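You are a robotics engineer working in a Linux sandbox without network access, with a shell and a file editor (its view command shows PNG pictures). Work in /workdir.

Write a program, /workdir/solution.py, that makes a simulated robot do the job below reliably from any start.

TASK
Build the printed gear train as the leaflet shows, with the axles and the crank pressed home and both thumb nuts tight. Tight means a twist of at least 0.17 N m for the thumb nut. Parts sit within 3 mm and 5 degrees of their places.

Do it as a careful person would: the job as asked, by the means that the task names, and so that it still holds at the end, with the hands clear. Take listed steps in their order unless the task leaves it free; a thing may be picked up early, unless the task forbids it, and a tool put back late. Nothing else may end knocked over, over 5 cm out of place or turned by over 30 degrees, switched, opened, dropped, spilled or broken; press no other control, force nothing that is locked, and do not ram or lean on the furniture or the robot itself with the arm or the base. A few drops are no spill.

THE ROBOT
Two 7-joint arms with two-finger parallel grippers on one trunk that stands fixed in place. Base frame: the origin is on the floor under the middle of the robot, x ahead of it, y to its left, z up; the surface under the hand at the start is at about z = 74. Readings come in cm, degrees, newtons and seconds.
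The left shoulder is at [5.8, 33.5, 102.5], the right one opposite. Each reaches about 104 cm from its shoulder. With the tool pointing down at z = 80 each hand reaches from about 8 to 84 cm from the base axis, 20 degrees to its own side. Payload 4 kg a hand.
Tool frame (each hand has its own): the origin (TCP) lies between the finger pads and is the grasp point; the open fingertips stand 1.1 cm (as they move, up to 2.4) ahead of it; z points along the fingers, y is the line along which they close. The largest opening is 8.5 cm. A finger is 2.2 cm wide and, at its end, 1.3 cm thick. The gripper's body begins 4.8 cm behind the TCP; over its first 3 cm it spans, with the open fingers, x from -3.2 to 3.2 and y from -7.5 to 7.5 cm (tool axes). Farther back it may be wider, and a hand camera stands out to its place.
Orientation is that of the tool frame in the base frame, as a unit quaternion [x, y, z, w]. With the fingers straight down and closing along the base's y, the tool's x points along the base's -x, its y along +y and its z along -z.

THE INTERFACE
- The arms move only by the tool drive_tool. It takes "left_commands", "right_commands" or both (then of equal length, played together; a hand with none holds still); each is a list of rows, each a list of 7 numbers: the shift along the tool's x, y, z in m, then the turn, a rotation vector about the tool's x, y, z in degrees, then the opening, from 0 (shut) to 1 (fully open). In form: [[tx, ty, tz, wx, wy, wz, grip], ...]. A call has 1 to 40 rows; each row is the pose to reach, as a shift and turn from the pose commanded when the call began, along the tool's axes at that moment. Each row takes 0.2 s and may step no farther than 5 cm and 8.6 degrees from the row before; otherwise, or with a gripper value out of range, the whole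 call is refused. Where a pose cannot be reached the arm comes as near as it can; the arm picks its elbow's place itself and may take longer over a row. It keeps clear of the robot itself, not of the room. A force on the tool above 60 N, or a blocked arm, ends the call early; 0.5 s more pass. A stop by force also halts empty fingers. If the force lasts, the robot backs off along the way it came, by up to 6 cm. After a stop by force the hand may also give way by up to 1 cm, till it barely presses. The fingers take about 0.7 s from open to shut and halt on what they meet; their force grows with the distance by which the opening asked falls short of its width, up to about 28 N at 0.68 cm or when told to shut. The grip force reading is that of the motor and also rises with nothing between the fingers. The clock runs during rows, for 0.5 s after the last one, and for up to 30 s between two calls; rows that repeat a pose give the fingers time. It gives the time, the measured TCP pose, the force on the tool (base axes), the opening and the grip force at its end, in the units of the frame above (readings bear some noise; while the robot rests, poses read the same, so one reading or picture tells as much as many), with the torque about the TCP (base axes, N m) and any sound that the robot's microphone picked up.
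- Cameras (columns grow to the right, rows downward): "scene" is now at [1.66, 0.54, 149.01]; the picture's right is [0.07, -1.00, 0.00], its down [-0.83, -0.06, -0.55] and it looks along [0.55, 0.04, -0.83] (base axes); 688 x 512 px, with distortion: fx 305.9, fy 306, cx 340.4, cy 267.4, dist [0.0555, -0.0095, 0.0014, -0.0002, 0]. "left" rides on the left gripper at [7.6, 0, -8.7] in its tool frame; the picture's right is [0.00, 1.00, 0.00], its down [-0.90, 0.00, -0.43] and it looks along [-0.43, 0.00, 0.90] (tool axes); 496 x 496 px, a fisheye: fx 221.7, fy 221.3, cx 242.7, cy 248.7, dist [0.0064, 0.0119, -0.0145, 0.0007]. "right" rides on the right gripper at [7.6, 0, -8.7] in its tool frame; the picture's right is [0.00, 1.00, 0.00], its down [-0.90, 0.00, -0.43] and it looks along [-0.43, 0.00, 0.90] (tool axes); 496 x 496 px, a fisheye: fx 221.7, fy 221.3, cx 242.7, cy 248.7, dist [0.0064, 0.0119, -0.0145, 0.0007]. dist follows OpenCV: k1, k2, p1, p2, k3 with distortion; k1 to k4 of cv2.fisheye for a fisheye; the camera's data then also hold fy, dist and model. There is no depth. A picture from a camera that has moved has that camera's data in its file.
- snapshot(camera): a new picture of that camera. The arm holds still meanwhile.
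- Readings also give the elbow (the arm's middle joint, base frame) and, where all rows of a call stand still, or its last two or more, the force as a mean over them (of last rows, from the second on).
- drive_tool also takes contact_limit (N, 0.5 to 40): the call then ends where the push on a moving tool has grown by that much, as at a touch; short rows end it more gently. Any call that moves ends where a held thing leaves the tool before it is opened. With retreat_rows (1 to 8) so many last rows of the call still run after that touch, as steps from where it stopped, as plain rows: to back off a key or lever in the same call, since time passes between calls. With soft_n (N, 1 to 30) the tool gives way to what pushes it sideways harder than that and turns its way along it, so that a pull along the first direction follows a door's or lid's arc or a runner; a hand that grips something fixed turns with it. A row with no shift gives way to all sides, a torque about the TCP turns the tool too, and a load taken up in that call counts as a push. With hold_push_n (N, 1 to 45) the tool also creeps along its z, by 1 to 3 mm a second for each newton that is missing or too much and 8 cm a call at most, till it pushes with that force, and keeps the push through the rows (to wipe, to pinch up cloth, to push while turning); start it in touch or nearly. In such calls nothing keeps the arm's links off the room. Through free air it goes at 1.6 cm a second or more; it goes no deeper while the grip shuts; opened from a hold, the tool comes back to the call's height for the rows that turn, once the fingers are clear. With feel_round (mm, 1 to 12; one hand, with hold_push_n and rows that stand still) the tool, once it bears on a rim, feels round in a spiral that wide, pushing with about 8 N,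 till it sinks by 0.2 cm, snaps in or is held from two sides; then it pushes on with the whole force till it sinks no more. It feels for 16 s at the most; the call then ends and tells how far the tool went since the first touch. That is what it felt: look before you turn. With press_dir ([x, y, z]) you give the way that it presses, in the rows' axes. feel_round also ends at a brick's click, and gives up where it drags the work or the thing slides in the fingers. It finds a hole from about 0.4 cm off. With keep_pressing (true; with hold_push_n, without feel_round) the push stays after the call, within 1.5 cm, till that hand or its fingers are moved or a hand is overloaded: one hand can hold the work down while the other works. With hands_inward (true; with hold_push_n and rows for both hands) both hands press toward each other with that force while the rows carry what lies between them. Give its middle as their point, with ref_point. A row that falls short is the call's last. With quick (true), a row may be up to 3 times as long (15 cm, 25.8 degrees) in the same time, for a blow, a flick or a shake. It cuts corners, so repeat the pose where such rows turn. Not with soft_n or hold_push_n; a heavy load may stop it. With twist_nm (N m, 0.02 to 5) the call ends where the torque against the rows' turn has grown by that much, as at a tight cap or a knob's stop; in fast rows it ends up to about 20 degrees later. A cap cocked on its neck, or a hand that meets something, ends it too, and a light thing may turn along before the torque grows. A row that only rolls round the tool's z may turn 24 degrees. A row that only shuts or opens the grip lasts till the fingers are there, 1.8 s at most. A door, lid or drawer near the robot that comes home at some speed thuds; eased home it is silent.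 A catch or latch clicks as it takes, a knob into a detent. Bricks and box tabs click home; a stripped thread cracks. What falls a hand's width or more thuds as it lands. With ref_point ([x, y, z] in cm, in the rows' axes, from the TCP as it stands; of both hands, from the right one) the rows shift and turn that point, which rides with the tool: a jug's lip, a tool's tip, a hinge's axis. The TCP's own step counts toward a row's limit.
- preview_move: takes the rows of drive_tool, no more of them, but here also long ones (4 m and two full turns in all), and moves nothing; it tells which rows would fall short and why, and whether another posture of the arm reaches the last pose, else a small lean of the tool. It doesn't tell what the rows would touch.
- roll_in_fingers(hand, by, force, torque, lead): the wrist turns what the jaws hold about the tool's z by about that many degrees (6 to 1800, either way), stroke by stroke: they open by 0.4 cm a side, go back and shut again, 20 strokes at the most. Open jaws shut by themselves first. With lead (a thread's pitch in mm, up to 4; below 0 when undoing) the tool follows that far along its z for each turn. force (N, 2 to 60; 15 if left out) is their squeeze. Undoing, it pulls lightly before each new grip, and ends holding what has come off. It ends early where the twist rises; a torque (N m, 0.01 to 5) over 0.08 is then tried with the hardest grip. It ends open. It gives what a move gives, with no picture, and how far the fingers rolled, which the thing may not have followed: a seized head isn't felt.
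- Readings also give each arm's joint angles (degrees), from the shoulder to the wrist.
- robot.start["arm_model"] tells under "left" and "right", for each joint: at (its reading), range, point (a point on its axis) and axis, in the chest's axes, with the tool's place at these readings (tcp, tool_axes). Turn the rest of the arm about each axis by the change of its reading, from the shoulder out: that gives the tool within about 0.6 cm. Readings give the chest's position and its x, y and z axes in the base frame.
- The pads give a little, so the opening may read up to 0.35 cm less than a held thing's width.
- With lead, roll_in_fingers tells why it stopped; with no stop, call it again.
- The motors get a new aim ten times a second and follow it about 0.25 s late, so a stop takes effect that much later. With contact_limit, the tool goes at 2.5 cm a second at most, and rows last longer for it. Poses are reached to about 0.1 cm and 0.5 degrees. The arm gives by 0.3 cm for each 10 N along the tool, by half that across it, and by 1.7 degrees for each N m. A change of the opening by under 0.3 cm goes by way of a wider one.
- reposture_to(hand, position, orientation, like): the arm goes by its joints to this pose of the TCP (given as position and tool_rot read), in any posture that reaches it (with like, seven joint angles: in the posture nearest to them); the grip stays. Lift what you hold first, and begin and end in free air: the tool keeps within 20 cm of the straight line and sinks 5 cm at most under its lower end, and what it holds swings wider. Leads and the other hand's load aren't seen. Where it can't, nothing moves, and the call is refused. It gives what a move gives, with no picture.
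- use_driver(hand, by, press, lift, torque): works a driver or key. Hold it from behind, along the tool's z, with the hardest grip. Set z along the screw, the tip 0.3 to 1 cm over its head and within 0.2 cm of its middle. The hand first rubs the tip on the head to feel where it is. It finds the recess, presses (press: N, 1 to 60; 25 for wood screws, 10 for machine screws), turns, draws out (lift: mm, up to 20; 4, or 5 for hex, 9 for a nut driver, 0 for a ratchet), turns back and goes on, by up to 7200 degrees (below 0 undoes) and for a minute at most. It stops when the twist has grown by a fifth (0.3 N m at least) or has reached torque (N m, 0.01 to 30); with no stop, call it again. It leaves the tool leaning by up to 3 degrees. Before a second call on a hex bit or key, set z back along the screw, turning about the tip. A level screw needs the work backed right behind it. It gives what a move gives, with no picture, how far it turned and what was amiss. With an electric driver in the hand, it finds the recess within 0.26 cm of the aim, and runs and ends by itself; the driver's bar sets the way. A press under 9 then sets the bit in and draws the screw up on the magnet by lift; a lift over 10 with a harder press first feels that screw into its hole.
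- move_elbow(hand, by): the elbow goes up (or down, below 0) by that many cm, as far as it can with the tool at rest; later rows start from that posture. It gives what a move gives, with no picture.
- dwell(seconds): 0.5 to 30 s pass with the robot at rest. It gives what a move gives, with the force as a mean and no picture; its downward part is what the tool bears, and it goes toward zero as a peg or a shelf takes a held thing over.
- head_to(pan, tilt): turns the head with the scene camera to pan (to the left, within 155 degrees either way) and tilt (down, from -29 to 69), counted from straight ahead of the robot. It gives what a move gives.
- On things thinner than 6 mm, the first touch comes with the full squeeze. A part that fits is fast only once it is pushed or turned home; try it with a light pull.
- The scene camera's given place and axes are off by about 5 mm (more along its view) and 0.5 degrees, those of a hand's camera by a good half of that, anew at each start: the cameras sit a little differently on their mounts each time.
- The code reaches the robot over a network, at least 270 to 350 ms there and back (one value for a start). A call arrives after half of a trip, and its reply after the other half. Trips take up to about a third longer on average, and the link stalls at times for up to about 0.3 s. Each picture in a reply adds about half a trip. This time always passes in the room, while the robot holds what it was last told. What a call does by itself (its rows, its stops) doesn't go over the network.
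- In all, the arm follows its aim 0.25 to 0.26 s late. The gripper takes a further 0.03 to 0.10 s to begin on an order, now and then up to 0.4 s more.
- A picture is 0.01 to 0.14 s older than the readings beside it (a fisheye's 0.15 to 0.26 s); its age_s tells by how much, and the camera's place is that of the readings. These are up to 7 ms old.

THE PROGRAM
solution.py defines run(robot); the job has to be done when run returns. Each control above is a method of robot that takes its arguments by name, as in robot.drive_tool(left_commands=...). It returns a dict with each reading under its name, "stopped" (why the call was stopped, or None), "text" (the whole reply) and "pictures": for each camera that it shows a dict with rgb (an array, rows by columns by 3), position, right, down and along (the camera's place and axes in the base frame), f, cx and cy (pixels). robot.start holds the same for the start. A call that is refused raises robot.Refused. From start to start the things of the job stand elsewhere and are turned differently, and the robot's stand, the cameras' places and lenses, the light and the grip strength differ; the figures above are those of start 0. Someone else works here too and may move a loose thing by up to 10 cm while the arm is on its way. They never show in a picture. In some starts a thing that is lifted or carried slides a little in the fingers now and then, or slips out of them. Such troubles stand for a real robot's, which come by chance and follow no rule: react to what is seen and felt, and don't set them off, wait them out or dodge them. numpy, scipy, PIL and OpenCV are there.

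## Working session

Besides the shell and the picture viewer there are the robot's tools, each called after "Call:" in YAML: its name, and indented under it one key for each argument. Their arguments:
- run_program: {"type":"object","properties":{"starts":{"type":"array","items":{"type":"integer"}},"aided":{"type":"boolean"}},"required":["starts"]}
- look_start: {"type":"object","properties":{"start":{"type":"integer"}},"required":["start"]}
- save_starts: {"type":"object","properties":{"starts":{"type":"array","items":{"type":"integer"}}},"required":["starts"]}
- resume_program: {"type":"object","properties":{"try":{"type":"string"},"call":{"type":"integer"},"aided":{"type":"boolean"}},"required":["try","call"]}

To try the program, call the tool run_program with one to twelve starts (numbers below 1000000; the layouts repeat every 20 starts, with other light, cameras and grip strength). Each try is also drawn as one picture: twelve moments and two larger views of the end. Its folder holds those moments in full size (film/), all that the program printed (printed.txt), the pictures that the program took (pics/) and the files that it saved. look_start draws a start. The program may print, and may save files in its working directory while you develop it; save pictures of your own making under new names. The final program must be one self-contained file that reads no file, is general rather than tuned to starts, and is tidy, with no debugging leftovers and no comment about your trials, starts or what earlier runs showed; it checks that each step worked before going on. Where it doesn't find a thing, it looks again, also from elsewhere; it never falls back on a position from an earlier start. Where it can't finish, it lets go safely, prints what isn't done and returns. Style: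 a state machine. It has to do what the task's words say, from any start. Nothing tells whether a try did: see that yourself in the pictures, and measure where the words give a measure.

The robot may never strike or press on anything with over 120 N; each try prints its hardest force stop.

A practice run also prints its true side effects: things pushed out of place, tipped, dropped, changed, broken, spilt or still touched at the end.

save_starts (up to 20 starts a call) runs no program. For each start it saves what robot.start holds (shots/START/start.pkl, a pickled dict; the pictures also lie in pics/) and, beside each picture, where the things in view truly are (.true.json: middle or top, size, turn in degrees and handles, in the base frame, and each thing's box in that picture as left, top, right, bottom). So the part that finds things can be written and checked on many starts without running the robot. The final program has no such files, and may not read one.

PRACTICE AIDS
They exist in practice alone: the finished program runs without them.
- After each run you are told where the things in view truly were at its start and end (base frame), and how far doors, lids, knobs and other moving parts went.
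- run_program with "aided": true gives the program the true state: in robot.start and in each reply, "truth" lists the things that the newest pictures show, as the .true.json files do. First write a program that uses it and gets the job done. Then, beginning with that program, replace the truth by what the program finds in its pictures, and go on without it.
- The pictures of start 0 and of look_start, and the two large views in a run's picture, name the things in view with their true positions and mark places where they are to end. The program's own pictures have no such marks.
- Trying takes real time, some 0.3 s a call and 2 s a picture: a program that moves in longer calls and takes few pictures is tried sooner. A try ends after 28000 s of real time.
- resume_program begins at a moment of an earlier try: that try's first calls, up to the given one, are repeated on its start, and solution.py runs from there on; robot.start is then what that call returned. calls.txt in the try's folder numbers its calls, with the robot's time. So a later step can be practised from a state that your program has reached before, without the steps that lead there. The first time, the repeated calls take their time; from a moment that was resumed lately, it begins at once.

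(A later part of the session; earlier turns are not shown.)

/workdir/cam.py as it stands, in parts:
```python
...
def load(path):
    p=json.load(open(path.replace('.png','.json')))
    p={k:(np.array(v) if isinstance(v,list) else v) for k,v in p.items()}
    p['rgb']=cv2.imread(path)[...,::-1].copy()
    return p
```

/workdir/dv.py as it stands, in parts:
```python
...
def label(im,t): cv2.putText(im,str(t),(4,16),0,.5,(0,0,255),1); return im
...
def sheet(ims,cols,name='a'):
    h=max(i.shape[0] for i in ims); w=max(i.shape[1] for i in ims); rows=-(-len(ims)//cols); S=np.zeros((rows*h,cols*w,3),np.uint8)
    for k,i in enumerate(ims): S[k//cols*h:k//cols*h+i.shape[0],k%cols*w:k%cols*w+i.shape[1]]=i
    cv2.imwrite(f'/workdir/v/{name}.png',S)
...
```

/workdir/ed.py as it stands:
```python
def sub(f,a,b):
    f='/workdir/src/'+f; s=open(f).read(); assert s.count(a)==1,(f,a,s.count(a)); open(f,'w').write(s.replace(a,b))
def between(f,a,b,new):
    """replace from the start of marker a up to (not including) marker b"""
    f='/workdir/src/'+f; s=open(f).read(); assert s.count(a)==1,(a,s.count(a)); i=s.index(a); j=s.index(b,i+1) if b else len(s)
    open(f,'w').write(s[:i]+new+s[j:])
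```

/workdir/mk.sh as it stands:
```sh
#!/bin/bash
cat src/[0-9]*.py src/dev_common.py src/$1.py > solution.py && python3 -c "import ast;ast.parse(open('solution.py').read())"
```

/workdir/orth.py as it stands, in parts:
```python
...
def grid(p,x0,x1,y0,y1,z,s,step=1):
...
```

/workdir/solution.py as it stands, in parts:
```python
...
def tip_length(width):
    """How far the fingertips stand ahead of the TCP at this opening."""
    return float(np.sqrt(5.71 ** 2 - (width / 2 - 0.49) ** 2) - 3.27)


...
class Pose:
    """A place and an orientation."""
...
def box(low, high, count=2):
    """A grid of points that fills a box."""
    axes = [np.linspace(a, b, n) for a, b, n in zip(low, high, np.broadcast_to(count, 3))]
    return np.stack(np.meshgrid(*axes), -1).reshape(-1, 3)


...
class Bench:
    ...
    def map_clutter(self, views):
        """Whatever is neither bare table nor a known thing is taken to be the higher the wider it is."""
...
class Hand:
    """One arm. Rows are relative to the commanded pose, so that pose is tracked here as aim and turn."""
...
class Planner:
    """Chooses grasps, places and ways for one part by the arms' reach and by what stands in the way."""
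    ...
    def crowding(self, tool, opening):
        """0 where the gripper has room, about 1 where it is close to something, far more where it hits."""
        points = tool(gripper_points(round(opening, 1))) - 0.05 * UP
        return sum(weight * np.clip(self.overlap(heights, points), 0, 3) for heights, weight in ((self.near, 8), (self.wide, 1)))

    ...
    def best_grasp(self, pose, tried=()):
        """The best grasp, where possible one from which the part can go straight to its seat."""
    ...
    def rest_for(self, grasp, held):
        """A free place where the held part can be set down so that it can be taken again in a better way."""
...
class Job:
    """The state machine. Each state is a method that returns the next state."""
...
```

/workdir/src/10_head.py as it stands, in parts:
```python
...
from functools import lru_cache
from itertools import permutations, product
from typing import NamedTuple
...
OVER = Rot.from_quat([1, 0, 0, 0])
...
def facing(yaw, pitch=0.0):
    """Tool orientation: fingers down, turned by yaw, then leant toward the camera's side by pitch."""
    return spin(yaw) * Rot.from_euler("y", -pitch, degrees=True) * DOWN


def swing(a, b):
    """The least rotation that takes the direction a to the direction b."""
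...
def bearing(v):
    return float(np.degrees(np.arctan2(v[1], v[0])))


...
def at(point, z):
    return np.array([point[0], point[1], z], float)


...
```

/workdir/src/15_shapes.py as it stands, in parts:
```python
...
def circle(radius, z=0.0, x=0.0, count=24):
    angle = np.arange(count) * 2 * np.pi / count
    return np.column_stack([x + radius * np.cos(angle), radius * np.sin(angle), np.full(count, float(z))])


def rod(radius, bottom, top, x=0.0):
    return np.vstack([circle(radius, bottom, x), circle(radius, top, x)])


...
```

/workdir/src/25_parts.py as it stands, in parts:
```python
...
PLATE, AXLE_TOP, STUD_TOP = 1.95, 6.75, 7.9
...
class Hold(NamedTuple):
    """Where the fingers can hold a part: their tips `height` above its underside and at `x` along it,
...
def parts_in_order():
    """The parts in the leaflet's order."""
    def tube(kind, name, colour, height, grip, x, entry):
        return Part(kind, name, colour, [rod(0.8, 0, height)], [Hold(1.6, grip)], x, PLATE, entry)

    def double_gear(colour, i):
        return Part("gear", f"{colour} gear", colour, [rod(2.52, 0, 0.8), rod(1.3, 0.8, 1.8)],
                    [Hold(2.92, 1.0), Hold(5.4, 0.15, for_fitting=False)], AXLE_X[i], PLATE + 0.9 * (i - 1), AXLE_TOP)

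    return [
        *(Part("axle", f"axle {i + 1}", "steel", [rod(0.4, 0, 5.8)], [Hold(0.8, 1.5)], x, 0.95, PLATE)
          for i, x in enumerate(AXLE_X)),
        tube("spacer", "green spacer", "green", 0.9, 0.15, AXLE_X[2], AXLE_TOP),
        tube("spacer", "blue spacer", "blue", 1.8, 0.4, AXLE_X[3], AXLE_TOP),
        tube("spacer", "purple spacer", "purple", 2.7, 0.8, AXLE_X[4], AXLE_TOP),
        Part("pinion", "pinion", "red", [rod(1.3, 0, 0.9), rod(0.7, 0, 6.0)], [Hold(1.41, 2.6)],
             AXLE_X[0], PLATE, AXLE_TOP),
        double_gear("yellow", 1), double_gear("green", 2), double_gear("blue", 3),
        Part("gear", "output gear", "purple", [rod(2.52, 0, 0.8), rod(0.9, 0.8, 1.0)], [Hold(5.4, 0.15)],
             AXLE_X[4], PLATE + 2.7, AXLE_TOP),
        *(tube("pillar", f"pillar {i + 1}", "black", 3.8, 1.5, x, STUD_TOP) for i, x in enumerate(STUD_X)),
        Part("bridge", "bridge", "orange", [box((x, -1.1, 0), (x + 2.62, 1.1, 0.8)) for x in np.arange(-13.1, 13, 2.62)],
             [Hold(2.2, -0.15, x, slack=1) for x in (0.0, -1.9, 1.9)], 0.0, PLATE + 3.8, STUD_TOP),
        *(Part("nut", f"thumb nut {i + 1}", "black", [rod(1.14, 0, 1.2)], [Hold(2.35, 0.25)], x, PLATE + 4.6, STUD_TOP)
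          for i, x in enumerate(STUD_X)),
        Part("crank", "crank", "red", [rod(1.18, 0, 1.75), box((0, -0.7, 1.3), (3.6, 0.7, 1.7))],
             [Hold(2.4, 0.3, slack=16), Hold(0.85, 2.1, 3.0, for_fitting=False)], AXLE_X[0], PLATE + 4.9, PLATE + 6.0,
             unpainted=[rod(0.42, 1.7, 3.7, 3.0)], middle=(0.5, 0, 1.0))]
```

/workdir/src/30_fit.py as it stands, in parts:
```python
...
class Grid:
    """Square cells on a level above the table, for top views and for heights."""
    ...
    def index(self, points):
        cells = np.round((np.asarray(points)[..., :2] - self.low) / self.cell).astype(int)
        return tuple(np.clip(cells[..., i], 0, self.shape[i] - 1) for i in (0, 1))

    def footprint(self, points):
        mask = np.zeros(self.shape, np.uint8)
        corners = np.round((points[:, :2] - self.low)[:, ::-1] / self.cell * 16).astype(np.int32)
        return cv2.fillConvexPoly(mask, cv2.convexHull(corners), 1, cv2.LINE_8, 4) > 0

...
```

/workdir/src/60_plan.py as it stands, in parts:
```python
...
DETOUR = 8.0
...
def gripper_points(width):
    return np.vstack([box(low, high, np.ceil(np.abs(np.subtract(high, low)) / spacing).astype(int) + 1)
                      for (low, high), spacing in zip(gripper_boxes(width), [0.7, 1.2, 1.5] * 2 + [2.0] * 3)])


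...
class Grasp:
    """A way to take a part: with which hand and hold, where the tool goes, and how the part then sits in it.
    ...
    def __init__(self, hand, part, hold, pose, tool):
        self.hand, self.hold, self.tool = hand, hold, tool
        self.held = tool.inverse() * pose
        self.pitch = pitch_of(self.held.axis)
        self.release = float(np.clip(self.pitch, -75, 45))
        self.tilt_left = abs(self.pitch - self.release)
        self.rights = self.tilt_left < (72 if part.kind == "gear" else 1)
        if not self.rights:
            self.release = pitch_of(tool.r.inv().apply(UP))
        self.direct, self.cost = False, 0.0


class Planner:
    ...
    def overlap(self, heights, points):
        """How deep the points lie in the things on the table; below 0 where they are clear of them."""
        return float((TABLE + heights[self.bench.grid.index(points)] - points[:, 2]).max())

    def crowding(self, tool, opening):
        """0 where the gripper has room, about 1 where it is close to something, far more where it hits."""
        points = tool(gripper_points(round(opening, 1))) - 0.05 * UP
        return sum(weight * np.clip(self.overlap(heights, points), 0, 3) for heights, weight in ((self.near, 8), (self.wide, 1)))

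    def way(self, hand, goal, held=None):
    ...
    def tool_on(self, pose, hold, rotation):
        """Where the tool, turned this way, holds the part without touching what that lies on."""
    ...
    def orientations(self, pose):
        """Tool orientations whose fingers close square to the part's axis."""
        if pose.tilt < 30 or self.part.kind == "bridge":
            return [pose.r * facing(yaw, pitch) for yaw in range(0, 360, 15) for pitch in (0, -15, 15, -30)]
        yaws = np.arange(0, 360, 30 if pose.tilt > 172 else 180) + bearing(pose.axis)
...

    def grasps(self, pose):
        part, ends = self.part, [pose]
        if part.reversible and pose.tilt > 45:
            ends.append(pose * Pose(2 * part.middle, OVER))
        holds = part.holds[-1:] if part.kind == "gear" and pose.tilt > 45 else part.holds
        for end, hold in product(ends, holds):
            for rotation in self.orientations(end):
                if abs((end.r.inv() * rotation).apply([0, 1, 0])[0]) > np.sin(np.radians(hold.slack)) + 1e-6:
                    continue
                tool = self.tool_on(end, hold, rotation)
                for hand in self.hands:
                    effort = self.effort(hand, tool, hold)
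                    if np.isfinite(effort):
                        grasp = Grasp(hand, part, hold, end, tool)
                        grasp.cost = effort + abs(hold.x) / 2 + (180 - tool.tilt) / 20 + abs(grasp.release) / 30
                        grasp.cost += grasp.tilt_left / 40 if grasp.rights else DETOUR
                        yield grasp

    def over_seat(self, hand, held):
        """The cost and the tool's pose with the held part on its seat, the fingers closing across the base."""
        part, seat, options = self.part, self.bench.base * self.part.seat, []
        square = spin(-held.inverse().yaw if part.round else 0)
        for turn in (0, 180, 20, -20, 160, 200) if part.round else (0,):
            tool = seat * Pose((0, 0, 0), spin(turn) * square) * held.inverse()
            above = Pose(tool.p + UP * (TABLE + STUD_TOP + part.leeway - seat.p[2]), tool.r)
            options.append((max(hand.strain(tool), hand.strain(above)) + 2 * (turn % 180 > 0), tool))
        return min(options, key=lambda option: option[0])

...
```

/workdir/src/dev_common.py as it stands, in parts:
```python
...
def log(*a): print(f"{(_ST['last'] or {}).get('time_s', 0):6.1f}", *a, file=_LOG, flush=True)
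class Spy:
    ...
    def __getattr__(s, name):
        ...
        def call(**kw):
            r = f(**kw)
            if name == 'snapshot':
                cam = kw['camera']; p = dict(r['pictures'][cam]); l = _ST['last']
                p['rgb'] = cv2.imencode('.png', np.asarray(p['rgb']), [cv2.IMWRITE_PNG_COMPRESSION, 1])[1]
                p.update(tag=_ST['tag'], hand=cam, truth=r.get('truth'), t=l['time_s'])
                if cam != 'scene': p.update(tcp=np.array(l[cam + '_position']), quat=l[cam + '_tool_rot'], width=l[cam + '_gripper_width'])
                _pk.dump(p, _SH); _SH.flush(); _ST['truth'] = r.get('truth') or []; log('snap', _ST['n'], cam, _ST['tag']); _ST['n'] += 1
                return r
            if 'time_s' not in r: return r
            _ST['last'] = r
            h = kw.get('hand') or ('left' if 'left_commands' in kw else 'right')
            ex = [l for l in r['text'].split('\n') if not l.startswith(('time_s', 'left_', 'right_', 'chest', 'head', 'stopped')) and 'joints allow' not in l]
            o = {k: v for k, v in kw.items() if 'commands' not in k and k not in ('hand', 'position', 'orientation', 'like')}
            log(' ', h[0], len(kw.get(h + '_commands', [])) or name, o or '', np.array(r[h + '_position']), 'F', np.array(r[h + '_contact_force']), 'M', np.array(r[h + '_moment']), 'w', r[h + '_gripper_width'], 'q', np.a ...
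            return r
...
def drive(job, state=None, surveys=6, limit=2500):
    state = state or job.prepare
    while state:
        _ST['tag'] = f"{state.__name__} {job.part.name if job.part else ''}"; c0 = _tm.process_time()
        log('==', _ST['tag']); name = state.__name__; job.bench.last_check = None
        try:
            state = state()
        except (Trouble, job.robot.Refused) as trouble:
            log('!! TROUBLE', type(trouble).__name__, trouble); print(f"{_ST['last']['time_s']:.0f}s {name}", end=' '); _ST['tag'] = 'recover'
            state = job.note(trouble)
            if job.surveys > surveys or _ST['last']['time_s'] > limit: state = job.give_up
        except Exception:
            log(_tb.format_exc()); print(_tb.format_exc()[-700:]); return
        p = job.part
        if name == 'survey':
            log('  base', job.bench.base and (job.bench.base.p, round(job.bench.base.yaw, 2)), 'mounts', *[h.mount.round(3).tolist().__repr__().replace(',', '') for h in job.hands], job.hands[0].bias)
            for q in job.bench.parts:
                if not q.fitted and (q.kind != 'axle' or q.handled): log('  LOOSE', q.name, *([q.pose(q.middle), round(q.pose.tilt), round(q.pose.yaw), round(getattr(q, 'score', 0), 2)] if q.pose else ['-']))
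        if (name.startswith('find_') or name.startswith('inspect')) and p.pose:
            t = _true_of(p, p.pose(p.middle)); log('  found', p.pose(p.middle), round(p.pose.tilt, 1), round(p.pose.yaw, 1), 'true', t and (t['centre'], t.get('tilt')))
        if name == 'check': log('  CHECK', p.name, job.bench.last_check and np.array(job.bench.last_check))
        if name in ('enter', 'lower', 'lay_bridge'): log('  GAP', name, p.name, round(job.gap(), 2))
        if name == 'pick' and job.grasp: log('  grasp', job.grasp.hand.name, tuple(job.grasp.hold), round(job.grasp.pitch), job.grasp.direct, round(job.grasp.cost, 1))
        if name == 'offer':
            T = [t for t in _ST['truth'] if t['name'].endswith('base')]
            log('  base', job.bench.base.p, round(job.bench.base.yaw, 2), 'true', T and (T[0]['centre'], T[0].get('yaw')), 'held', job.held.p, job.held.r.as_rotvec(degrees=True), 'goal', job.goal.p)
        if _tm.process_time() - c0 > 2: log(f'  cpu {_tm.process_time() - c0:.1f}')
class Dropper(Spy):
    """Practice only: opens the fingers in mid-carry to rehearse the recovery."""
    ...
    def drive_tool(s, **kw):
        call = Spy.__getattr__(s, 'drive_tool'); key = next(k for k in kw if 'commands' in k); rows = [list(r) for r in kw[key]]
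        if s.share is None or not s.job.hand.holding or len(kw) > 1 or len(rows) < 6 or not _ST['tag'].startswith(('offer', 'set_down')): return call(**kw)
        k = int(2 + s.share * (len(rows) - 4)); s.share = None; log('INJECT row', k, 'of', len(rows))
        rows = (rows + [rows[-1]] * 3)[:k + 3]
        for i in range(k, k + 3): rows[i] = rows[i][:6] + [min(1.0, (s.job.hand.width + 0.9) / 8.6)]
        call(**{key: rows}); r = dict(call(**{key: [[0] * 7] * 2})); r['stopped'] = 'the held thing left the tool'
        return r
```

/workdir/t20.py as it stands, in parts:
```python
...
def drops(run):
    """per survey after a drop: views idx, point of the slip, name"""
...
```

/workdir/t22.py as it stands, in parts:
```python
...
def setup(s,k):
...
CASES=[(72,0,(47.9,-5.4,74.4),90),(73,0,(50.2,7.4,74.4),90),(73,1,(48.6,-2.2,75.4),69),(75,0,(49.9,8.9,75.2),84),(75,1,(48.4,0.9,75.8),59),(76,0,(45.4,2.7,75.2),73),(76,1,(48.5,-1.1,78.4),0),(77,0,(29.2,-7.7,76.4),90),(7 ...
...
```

```bash
cd /workdir && python3 - <<'E'
from ed import *
sub('dev_common.py',"cv2.imencode('.png', np.asarray(p['rgb']), [cv2.IMWRITE_PNG_COMPRESSION, 1])[1]","cv2.imencode('.jpg', np.asarray(p['rgb']), [cv2.IMWRITE_JPEG_QUALITY, 98, cv2.IMWRITE_JPEG_SAMPLING_FACTOR, cv2.IMWRITE_JPEG_SAMPLING_FACTOR_444])[1]")
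sub('dev_common.py',"""        if name == 'check':""","""        if name == 'tighten': log('  TWISTS', np.array(getattr(job, 'twists', [])))
        if name == 'check':""")
sub('dev_common.py',"k = int(2 + s.share * (len(rows) - 4)); s.share = None; log('INJECT row', k, 'of', len(rows))","k = int(2 + s.share * (len(rows) - 4)); s.share = None; log('INJECT row', k, 'of', len(rows)); print('INJ', s.job.part.name, end=' ')")
E
cat > src/dev_run.py <<'E'
def run(robot):
    drive(Job(Spy(robot)), surveys=12, limit=4000)
E
cat > src/dev_inj.py <<'E'
class J(Job):
    def choose(self):
        state = Job.choose(self)
        if self.part.name in self.drops: self.drops.remove(self.part.name); self.robot.share = self.rng.uniform(0.15, 1)
        return state
def run(robot):
    spy = Dropper(robot); job = spy.job = J(spy); job.rng = rng = np.random.default_rng(int(abs(robot.start['pictures']['scene']['position'][0]) * 1e4) + int(robot.start['left_position'][0] * 100))
    names = [p.name for p in job.bench.parts]
    job.drops = [rng.choice(names[:5]), rng.choice(names[5:9]), rng.choice(names[9:13]), rng.choice(names[13:])]
    drive(job, surveys=14, limit=4200)
E
./mk.sh dev_inj && python3 -c "
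import cv2,numpy as np
print(len(cv2.imencode('.jpg', cv2.imread('start0/pics/000_left.png'), [cv2.IMWRITE_JPEG_QUALITY, 98, cv2.IMWRITE_JPEG_SAMPLING_FACTOR, cv2.IMWRITE_JPEG_SAMPLING_FACTOR_444])[1]))" && python3 -m pyflakes solution.py 2>&1 | head; cat > t27.py <<'E'
from t22 import *
H=[]
for n in('left','right'):
    st=pickle.load(open(sorted(glob.glob('shots/*/start.pkl'))[0],'rb')); H.append(Hand(NS(start=st),n))
for s,k,pt,tl in CASES[:12]:
    if tl<20: continue
    B,V,part,c=setup(s,k); r=pickle.load(open(f'/tmp/ax{s}_{k}','rb')); part.pose=Pose(r[0],Rot.from_quat(r[1])); part.handled=True; B.map_clutter(V)
    pl=Planner(B,H,part); t=time.time(); g=pl.best_grasp(part.pose)
    tips=g.tool(box((-1.1,-.4,tip_length(.8)),(1.1,.4,tip_length(.8))))
    msg=f'{s} {k} tilt {part.pose.tilt:.0f} {g.hand.name} tooltilt {180-g.tool.tilt:.0f} pitch {g.pitch:.0f} rights {g.rights} cost {g.cost:.1f} crowd {pl.crowding(g.tool,2.2):.1f} lowtip {tips[:,2].min():.2f} held {g.held.p}'
    g.hand.aim=g.tool.p; pose=pl.rest_for(g,g.held); print(msg,'rest',pose.p,round(pose.tilt),f'{time.time()-t:.0f}s')
E
python3 t27.py
```

```text
195311
python3.13: No module named pyflakes
72 0 tilt 90 right tooltilt 46 pitch 44 rights True cost 25.0 crowd 13.0 lowtip 74.14 held [1.19 0.   4.44] rest [62.4 21.  74. ] 0 0s
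73 0 tilt 90 left tooltilt 16 pitch -74 rights True cost 38.4 crowd 27.0 lowtip 74.14 held [-2.29  0.    3.14] rest [64.5 35.7 74. ] 0 0s
73 1 tilt 70 right tooltilt 0 pitch -70 rights True cost 19.8 crowd 8.7 lowtip 74.55 held [-2.47 -0.    2.59] rest [ 70.8 -27.3  74. ] 0 0s
75 0 tilt 84 left tooltilt 28 pitch -68 rights True cost 20.5 crowd 8.1 lowtip 74.64 held [-2.17  0.    3.2 ] rest [58.2 21.  74. ] 0 0s
75 1 tilt 62 right tooltilt 0 pitch 118 rights False cost 19.7 crowd 2.9 lowtip 75.64 held [2.36 0.   1.  ] rest [33.81  8.53 77.03] 118 1s
76 0 tilt 74 left tooltilt 16 pitch 122 rights False cost 22.3 crowd 4.0 lowtip 74.82 held [2.28 0.   0.89] rest [45.6   9.81 75.97] 106 0s
77 0 tilt 90 right tooltilt 16 pitch -74 rights True cost 12.0 crowd 0.0 lowtip 76.09 held [-2.29  0.    3.14] rest [56.1 21.  74. ] 0 1s
77 2 tilt 84 right tooltilt 47 pitch -49 rights True cost 18.6 crowd 6.1 lowtip 74.14 held [-1.59  0.    4.05] rest [49.8 18.9 74. ] 0 0s
77 3 tilt 90 right tooltilt 28 pitch -62 rights True cost 28.8 crowd 16.7 lowtip 74.14 held [-1.94  0.    3.76] rest [49.8 18.9 74. ] 0 0s
79 0 tilt 90 left tooltilt 16 pitch -74 rights True cost 14.5 crowd 2.7 lowtip 74.14 held [-2.29  0.    3.14] rest [ 45.6 -12.6  74. ] 0 1s
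79 1 tilt 77 left tooltilt 46 pitch 31 rights True cost 30.8 crowd 19.2 lowtip 74.15 held [1.11 0.   4.37] rest [64.5 27.3 74. ] 0 0s
```

```bash
cd /workdir && python3 - <<'E'
from ed import *
sub('25_parts.py','''[rod(0.4, 0, 5.8)], [Hold(0.8, 1.5)], x, 0.95, PLATE)
''','''[rod(0.4, 0, 5.8)],
               [Hold(0.8, 1.5), Hold(0.8, 0.4, for_fitting=False), Hold(0.8, 4.0, for_fitting=False)], x, 0.95, PLATE)
''')
sub('60_plan.py','''        return sum(weight * np.clip(self.overlap(heights, points), 0, 3) for heights, weight in ((self.near, 8), (self.wide, 1)))
''','''        hit, close, near = (np.clip(self.overlap(heights, points), 0, 3) for heights in (self.known, self.near, self.wide))
        return 40 * min(hit, 0.3) + 8 * close + near
''')
E
cat > t27.py <<'E'
from t22 import *
H=[]; ims=[]
for n in('left','right'):
    st=pickle.load(open(sorted(glob.glob('shots/*/start.pkl'))[0],'rb')); H.append(Hand(NS(start=st),n))
for s,k,pt,tl in CASES[:12]:
    if tl<20: continue
    B,V,part,c=setup(s,k); r=pickle.load(open(f'/tmp/ax{s}_{k}','rb')); part.pose=Pose(r[0],Rot.from_quat(r[1])); part.handled=True; B.map_clutter(V)
    pl=Planner(B,H,part); t=time.time(); g=pl.best_grasp(part.pose); pts=g.tool(gripper_points(2.2))
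    print(f'{s} {k} tilt {part.pose.tilt:.0f} {g.hand.name} {g.hold.height} tooltilt {180-g.tool.tilt:.0f} pitch {g.pitch:.0f} rights {g.rights} cost {g.cost:.1f} known {pl.overlap(pl.known,pts):.2f} near {pl.overlap(pl.near,pts):.2f}')
    m=part.pose(part.middle); G=Grid(0.04,m[:2]-7,m[:2]+7); h=pl.known[B.grid.index(G.xy)]; cl=B.clutter[B.grid.index(G.xy)]
    im=np.dstack([np.clip(h*100,0,255),np.clip(h*100,0,255),np.clip(np.maximum(h,cl)*100,0,255)]).astype(np.uint8)
    im[G.footprint(part.pose(part.points))]=(0,255,0)
    for p in pts[pts[:,2]<76]: cv2.circle(im,tuple(int(x) for x in G.index(p)[::-1]),3,(255,100,0) if p[2]>75 else (255,0,255),-1)
    ims.append(label(im,f'{s} {k}'))
sheet(ims,4)
E
python3 t27.py
```

```text
72 0 tilt 90 right 0.4 tooltilt 46 pitch 44 rights True cost 33.3 known 0.83 near 0.83
73 0 tilt 90 left 4.0 tooltilt 16 pitch -74 rights True cost 47.4 known 2.56 near 2.56
73 1 tilt 70 right 4.0 tooltilt 16 pitch 126 rights False cost 19.3 known -0.28 near -0.23
75 0 tilt 84 right 0.4 tooltilt 28 pitch -56 rights True cost 25.7 known 0.06 near 0.83
75 1 tilt 62 right 4.0 tooltilt 0 pitch -62 rights True cost 13.9 known -0.17 near -0.17
76 0 tilt 74 left 1.5 tooltilt 16 pitch 122 rights False cost 22.3 known -0.35 near 0.20
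77 0 tilt 90 right 4.0 tooltilt 16 pitch -74 rights True cost 12.0 known -0.17 near -0.17
77 2 tilt 84 right 4.0 tooltilt 28 pitch -68 rights True cost 13.1 known -0.17 near -0.17
77 3 tilt 90 right 4.0 tooltilt 28 pitch -62 rights True cost 20.4 known -0.17 near 0.82
79 0 tilt 90 left 0.4 tooltilt 16 pitch -74 rights True cost 12.0 known -0.17 near -0.17
79 1 tilt 77 right 4.0 tooltilt 28 pitch -75 rights True cost 36.5 known 0.82 near 1.11
```

View /workdir/v/a.png

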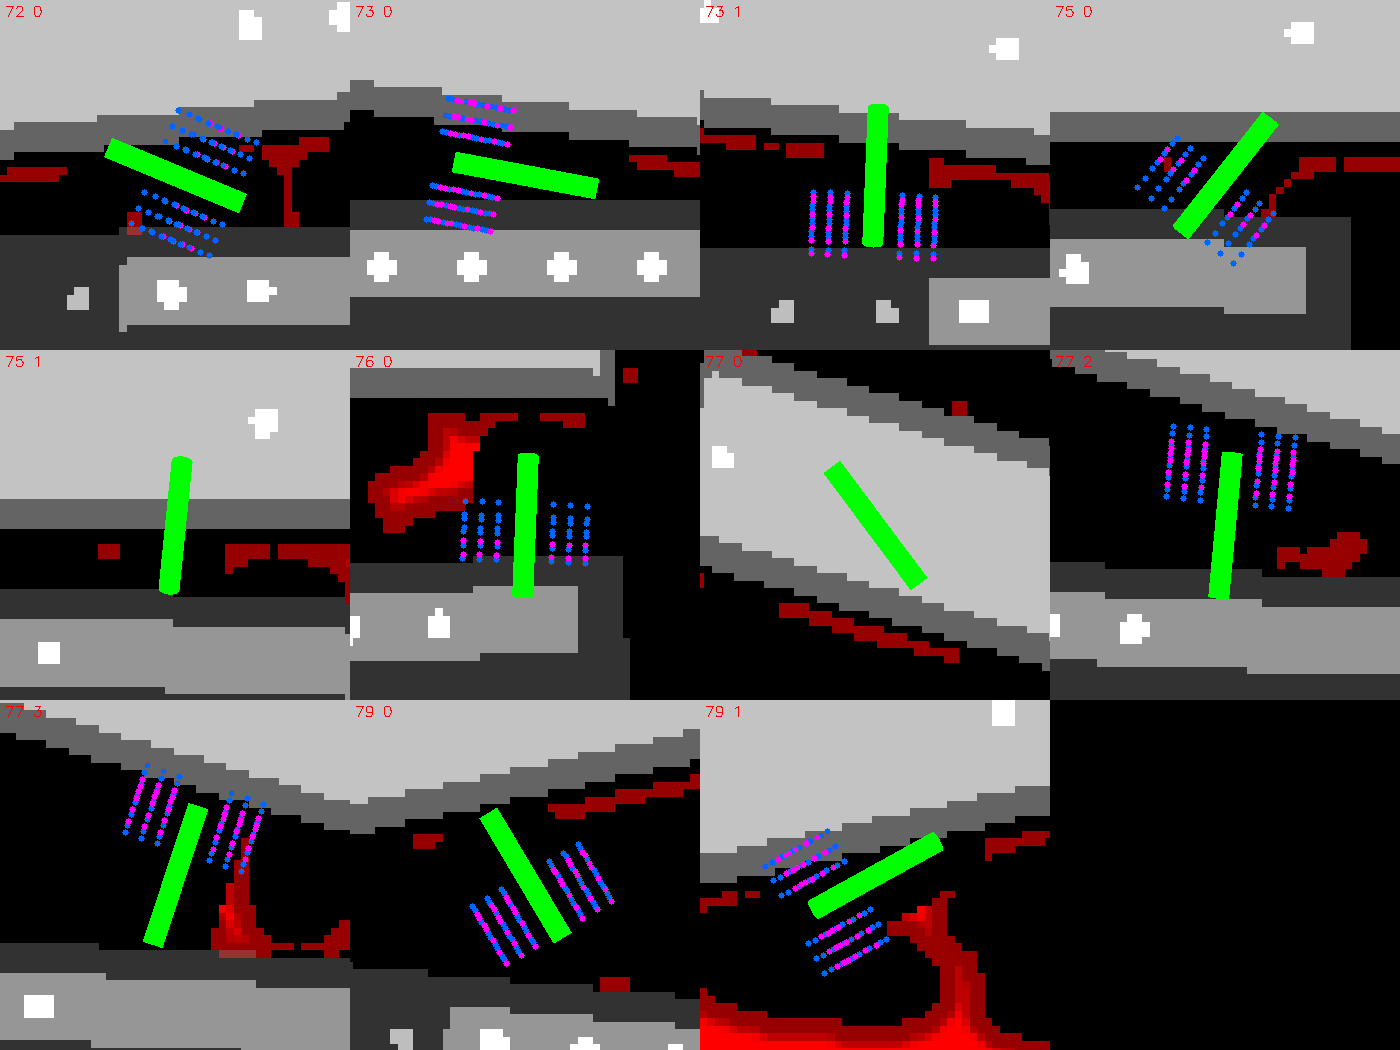

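```bash
cd /workdir && python3 - <<'E'
from ed import *
between('60_plan.py','''    def grasps(self, pose):''','''    def over_seat''','''    def crosswise(self, pose):
        """Holds across the part, each with the part's pose and the tool's. Some parts may count either end as their foot."""
        part, ends = self.part, [pose]
        if part.reversible and pose.tilt > 45:
            ends.append(pose * Pose(2 * part.middle, OVER))
        for end, hold in product(ends, part.holds[-1:] if part.kind == "gear" and pose.tilt > 45 else part.holds):
            for rotation in self.orientations(end):
                if abs((end.r.inv() * rotation).apply([0, 1, 0])[0]) <= np.sin(np.radians(hold.slack)) + 1e-6:
                    yield hold, end, self.tool_on(end, hold, rotation)

    def lengthwise(self, pose):
        """Holds by its two ends, for a part that lies along a wall."""
        part, level = self.part, at(pose.axis, 0)
        hold, depth = Hold(part.height, 0.0, for_fitting=False), min(0.6, part.points[0, 0] - 0.14)
        for turn, yaw, aside in product((90, -90), (0, 6, -6, 12, -12), (0, 0.35, -0.35, 0.7, -0.7)):
            if part.reversible and pose.tilt > 65 and abs(yaw) / 12 + abs(aside) / 0.7 < 1.6:
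                rotation = swing(level, pose.axis) * facing(bearing(level) + turn + yaw)
                yield hold, pose, Pose(pose(part.middle) - rotation.apply([aside, 0, tip_length(hold.width) - depth]), rotation)

    def grasps(self, pose):
        for (hold, end, tool), hand in product(chain(self.crosswise(pose), self.lengthwise(pose)), self.hands):
            effort = self.effort(hand, tool, hold)
            if np.isfinite(effort):
                grasp = Grasp(hand, self.part, hold, end, tool)
                grasp.cost = effort + abs(hold.x) / 2 + (180 - tool.tilt) / 20 + abs(grasp.release) / 30
                grasp.cost += grasp.tilt_left / 40 if grasp.rights else DETOUR
                yield grasp

''')
sub('60_plan.py','''(72 if part.kind == "gear" else 1)''','''(72 if part.kind == "gear" else 1) and abs(self.held.axis[1]) < 0.5''')
sub('60_plan.py','''        return 40 * min(hit''','''        return 40 * min(hit''')
sub('10_head.py','import permutations','import chain, permutations')
E
sed -i 's/gripper_points(2.2)/gripper_points(round(g.hold.width+GAP,1))/; s/{g.hold.height}/{g.hold[:2]}/' t27.py; python3 t27.py
```

```text
72 0 tilt 90 right (0.8, 0.4) tooltilt 46 pitch 44 rights True cost 33.3 known 0.83 near 0.83
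73 0 tilt 90 left (5.8, 0.0) tooltilt 0 pitch 90 rights False cost 27.0 known -0.03 near 0.97
73 1 tilt 70 right (0.8, 4.0) tooltilt 16 pitch 126 rights False cost 19.3 known -0.28 near -0.23
75 0 tilt 84 right (0.8, 0.4) tooltilt 28 pitch -56 rights True cost 25.7 known 0.06 near 0.83
75 1 tilt 62 right (0.8, 4.0) tooltilt 0 pitch -62 rights True cost 13.9 known -0.17 near -0.17
76 0 tilt 74 left (0.8, 1.5) tooltilt 16 pitch 122 rights False cost 22.3 known -0.35 near 0.20
77 0 tilt 90 right (0.8, 4.0) tooltilt 16 pitch -74 rights True cost 12.0 known -0.17 near -0.17
77 2 tilt 84 right (0.8, 4.0) tooltilt 28 pitch -68 rights True cost 13.1 known -0.17 near -0.17
77 3 tilt 90 right (0.8, 4.0) tooltilt 28 pitch -62 rights True cost 20.4 known -0.17 near 0.82
79 0 tilt 90 left (0.8, 0.4) tooltilt 16 pitch -74 rights True cost 12.0 known -0.17 near -0.17
79 1 tilt 77 right (5.8, 0.0) tooltilt 13 pitch -90 rights False cost 18.6 known -0.07 near -0.07
```

View /workdir/v/a.png

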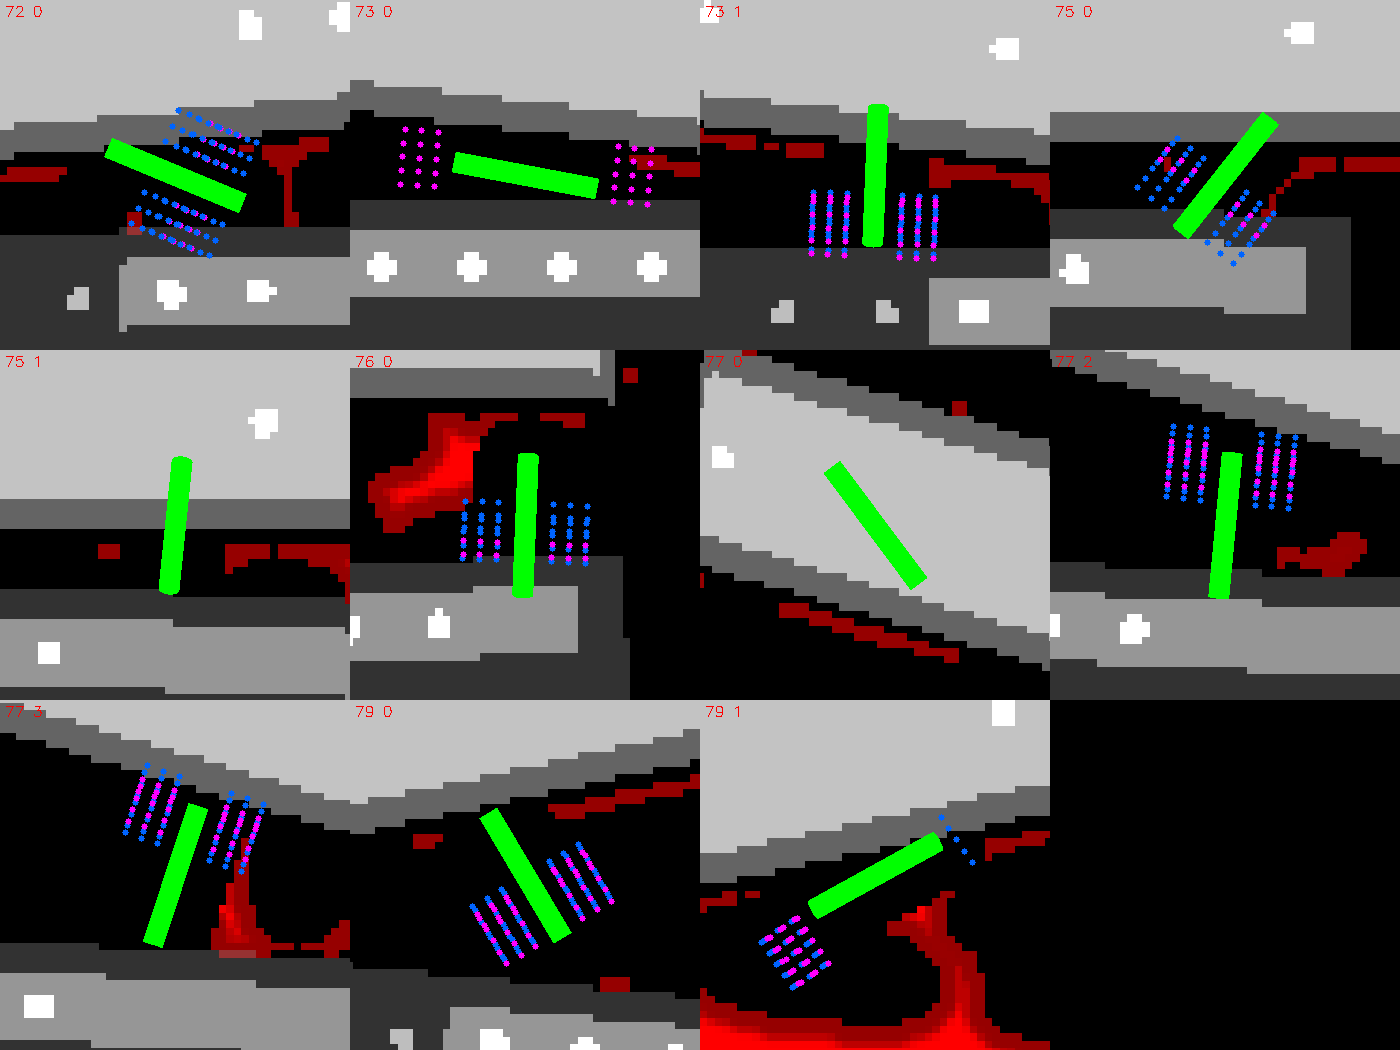

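```bash
cd /workdir && python3 - <<'E'
from ed import *
sub('60_plan.py','(0, 0.35, -0.35, 0.7, -0.7)','(0, 0.4, -0.4, 0.8, -0.8)')
sub('60_plan.py','abs(aside) / 0.7 < 1.6','abs(aside) / 0.8 < 1.6')
sub('dev_common.py','IMWRITE_JPEG_QUALITY, 98','IMWRITE_JPEG_QUALITY, 96')
E
./mk.sh dev_inj && cp -r src bak/src_020
```

```text
(no output)
```

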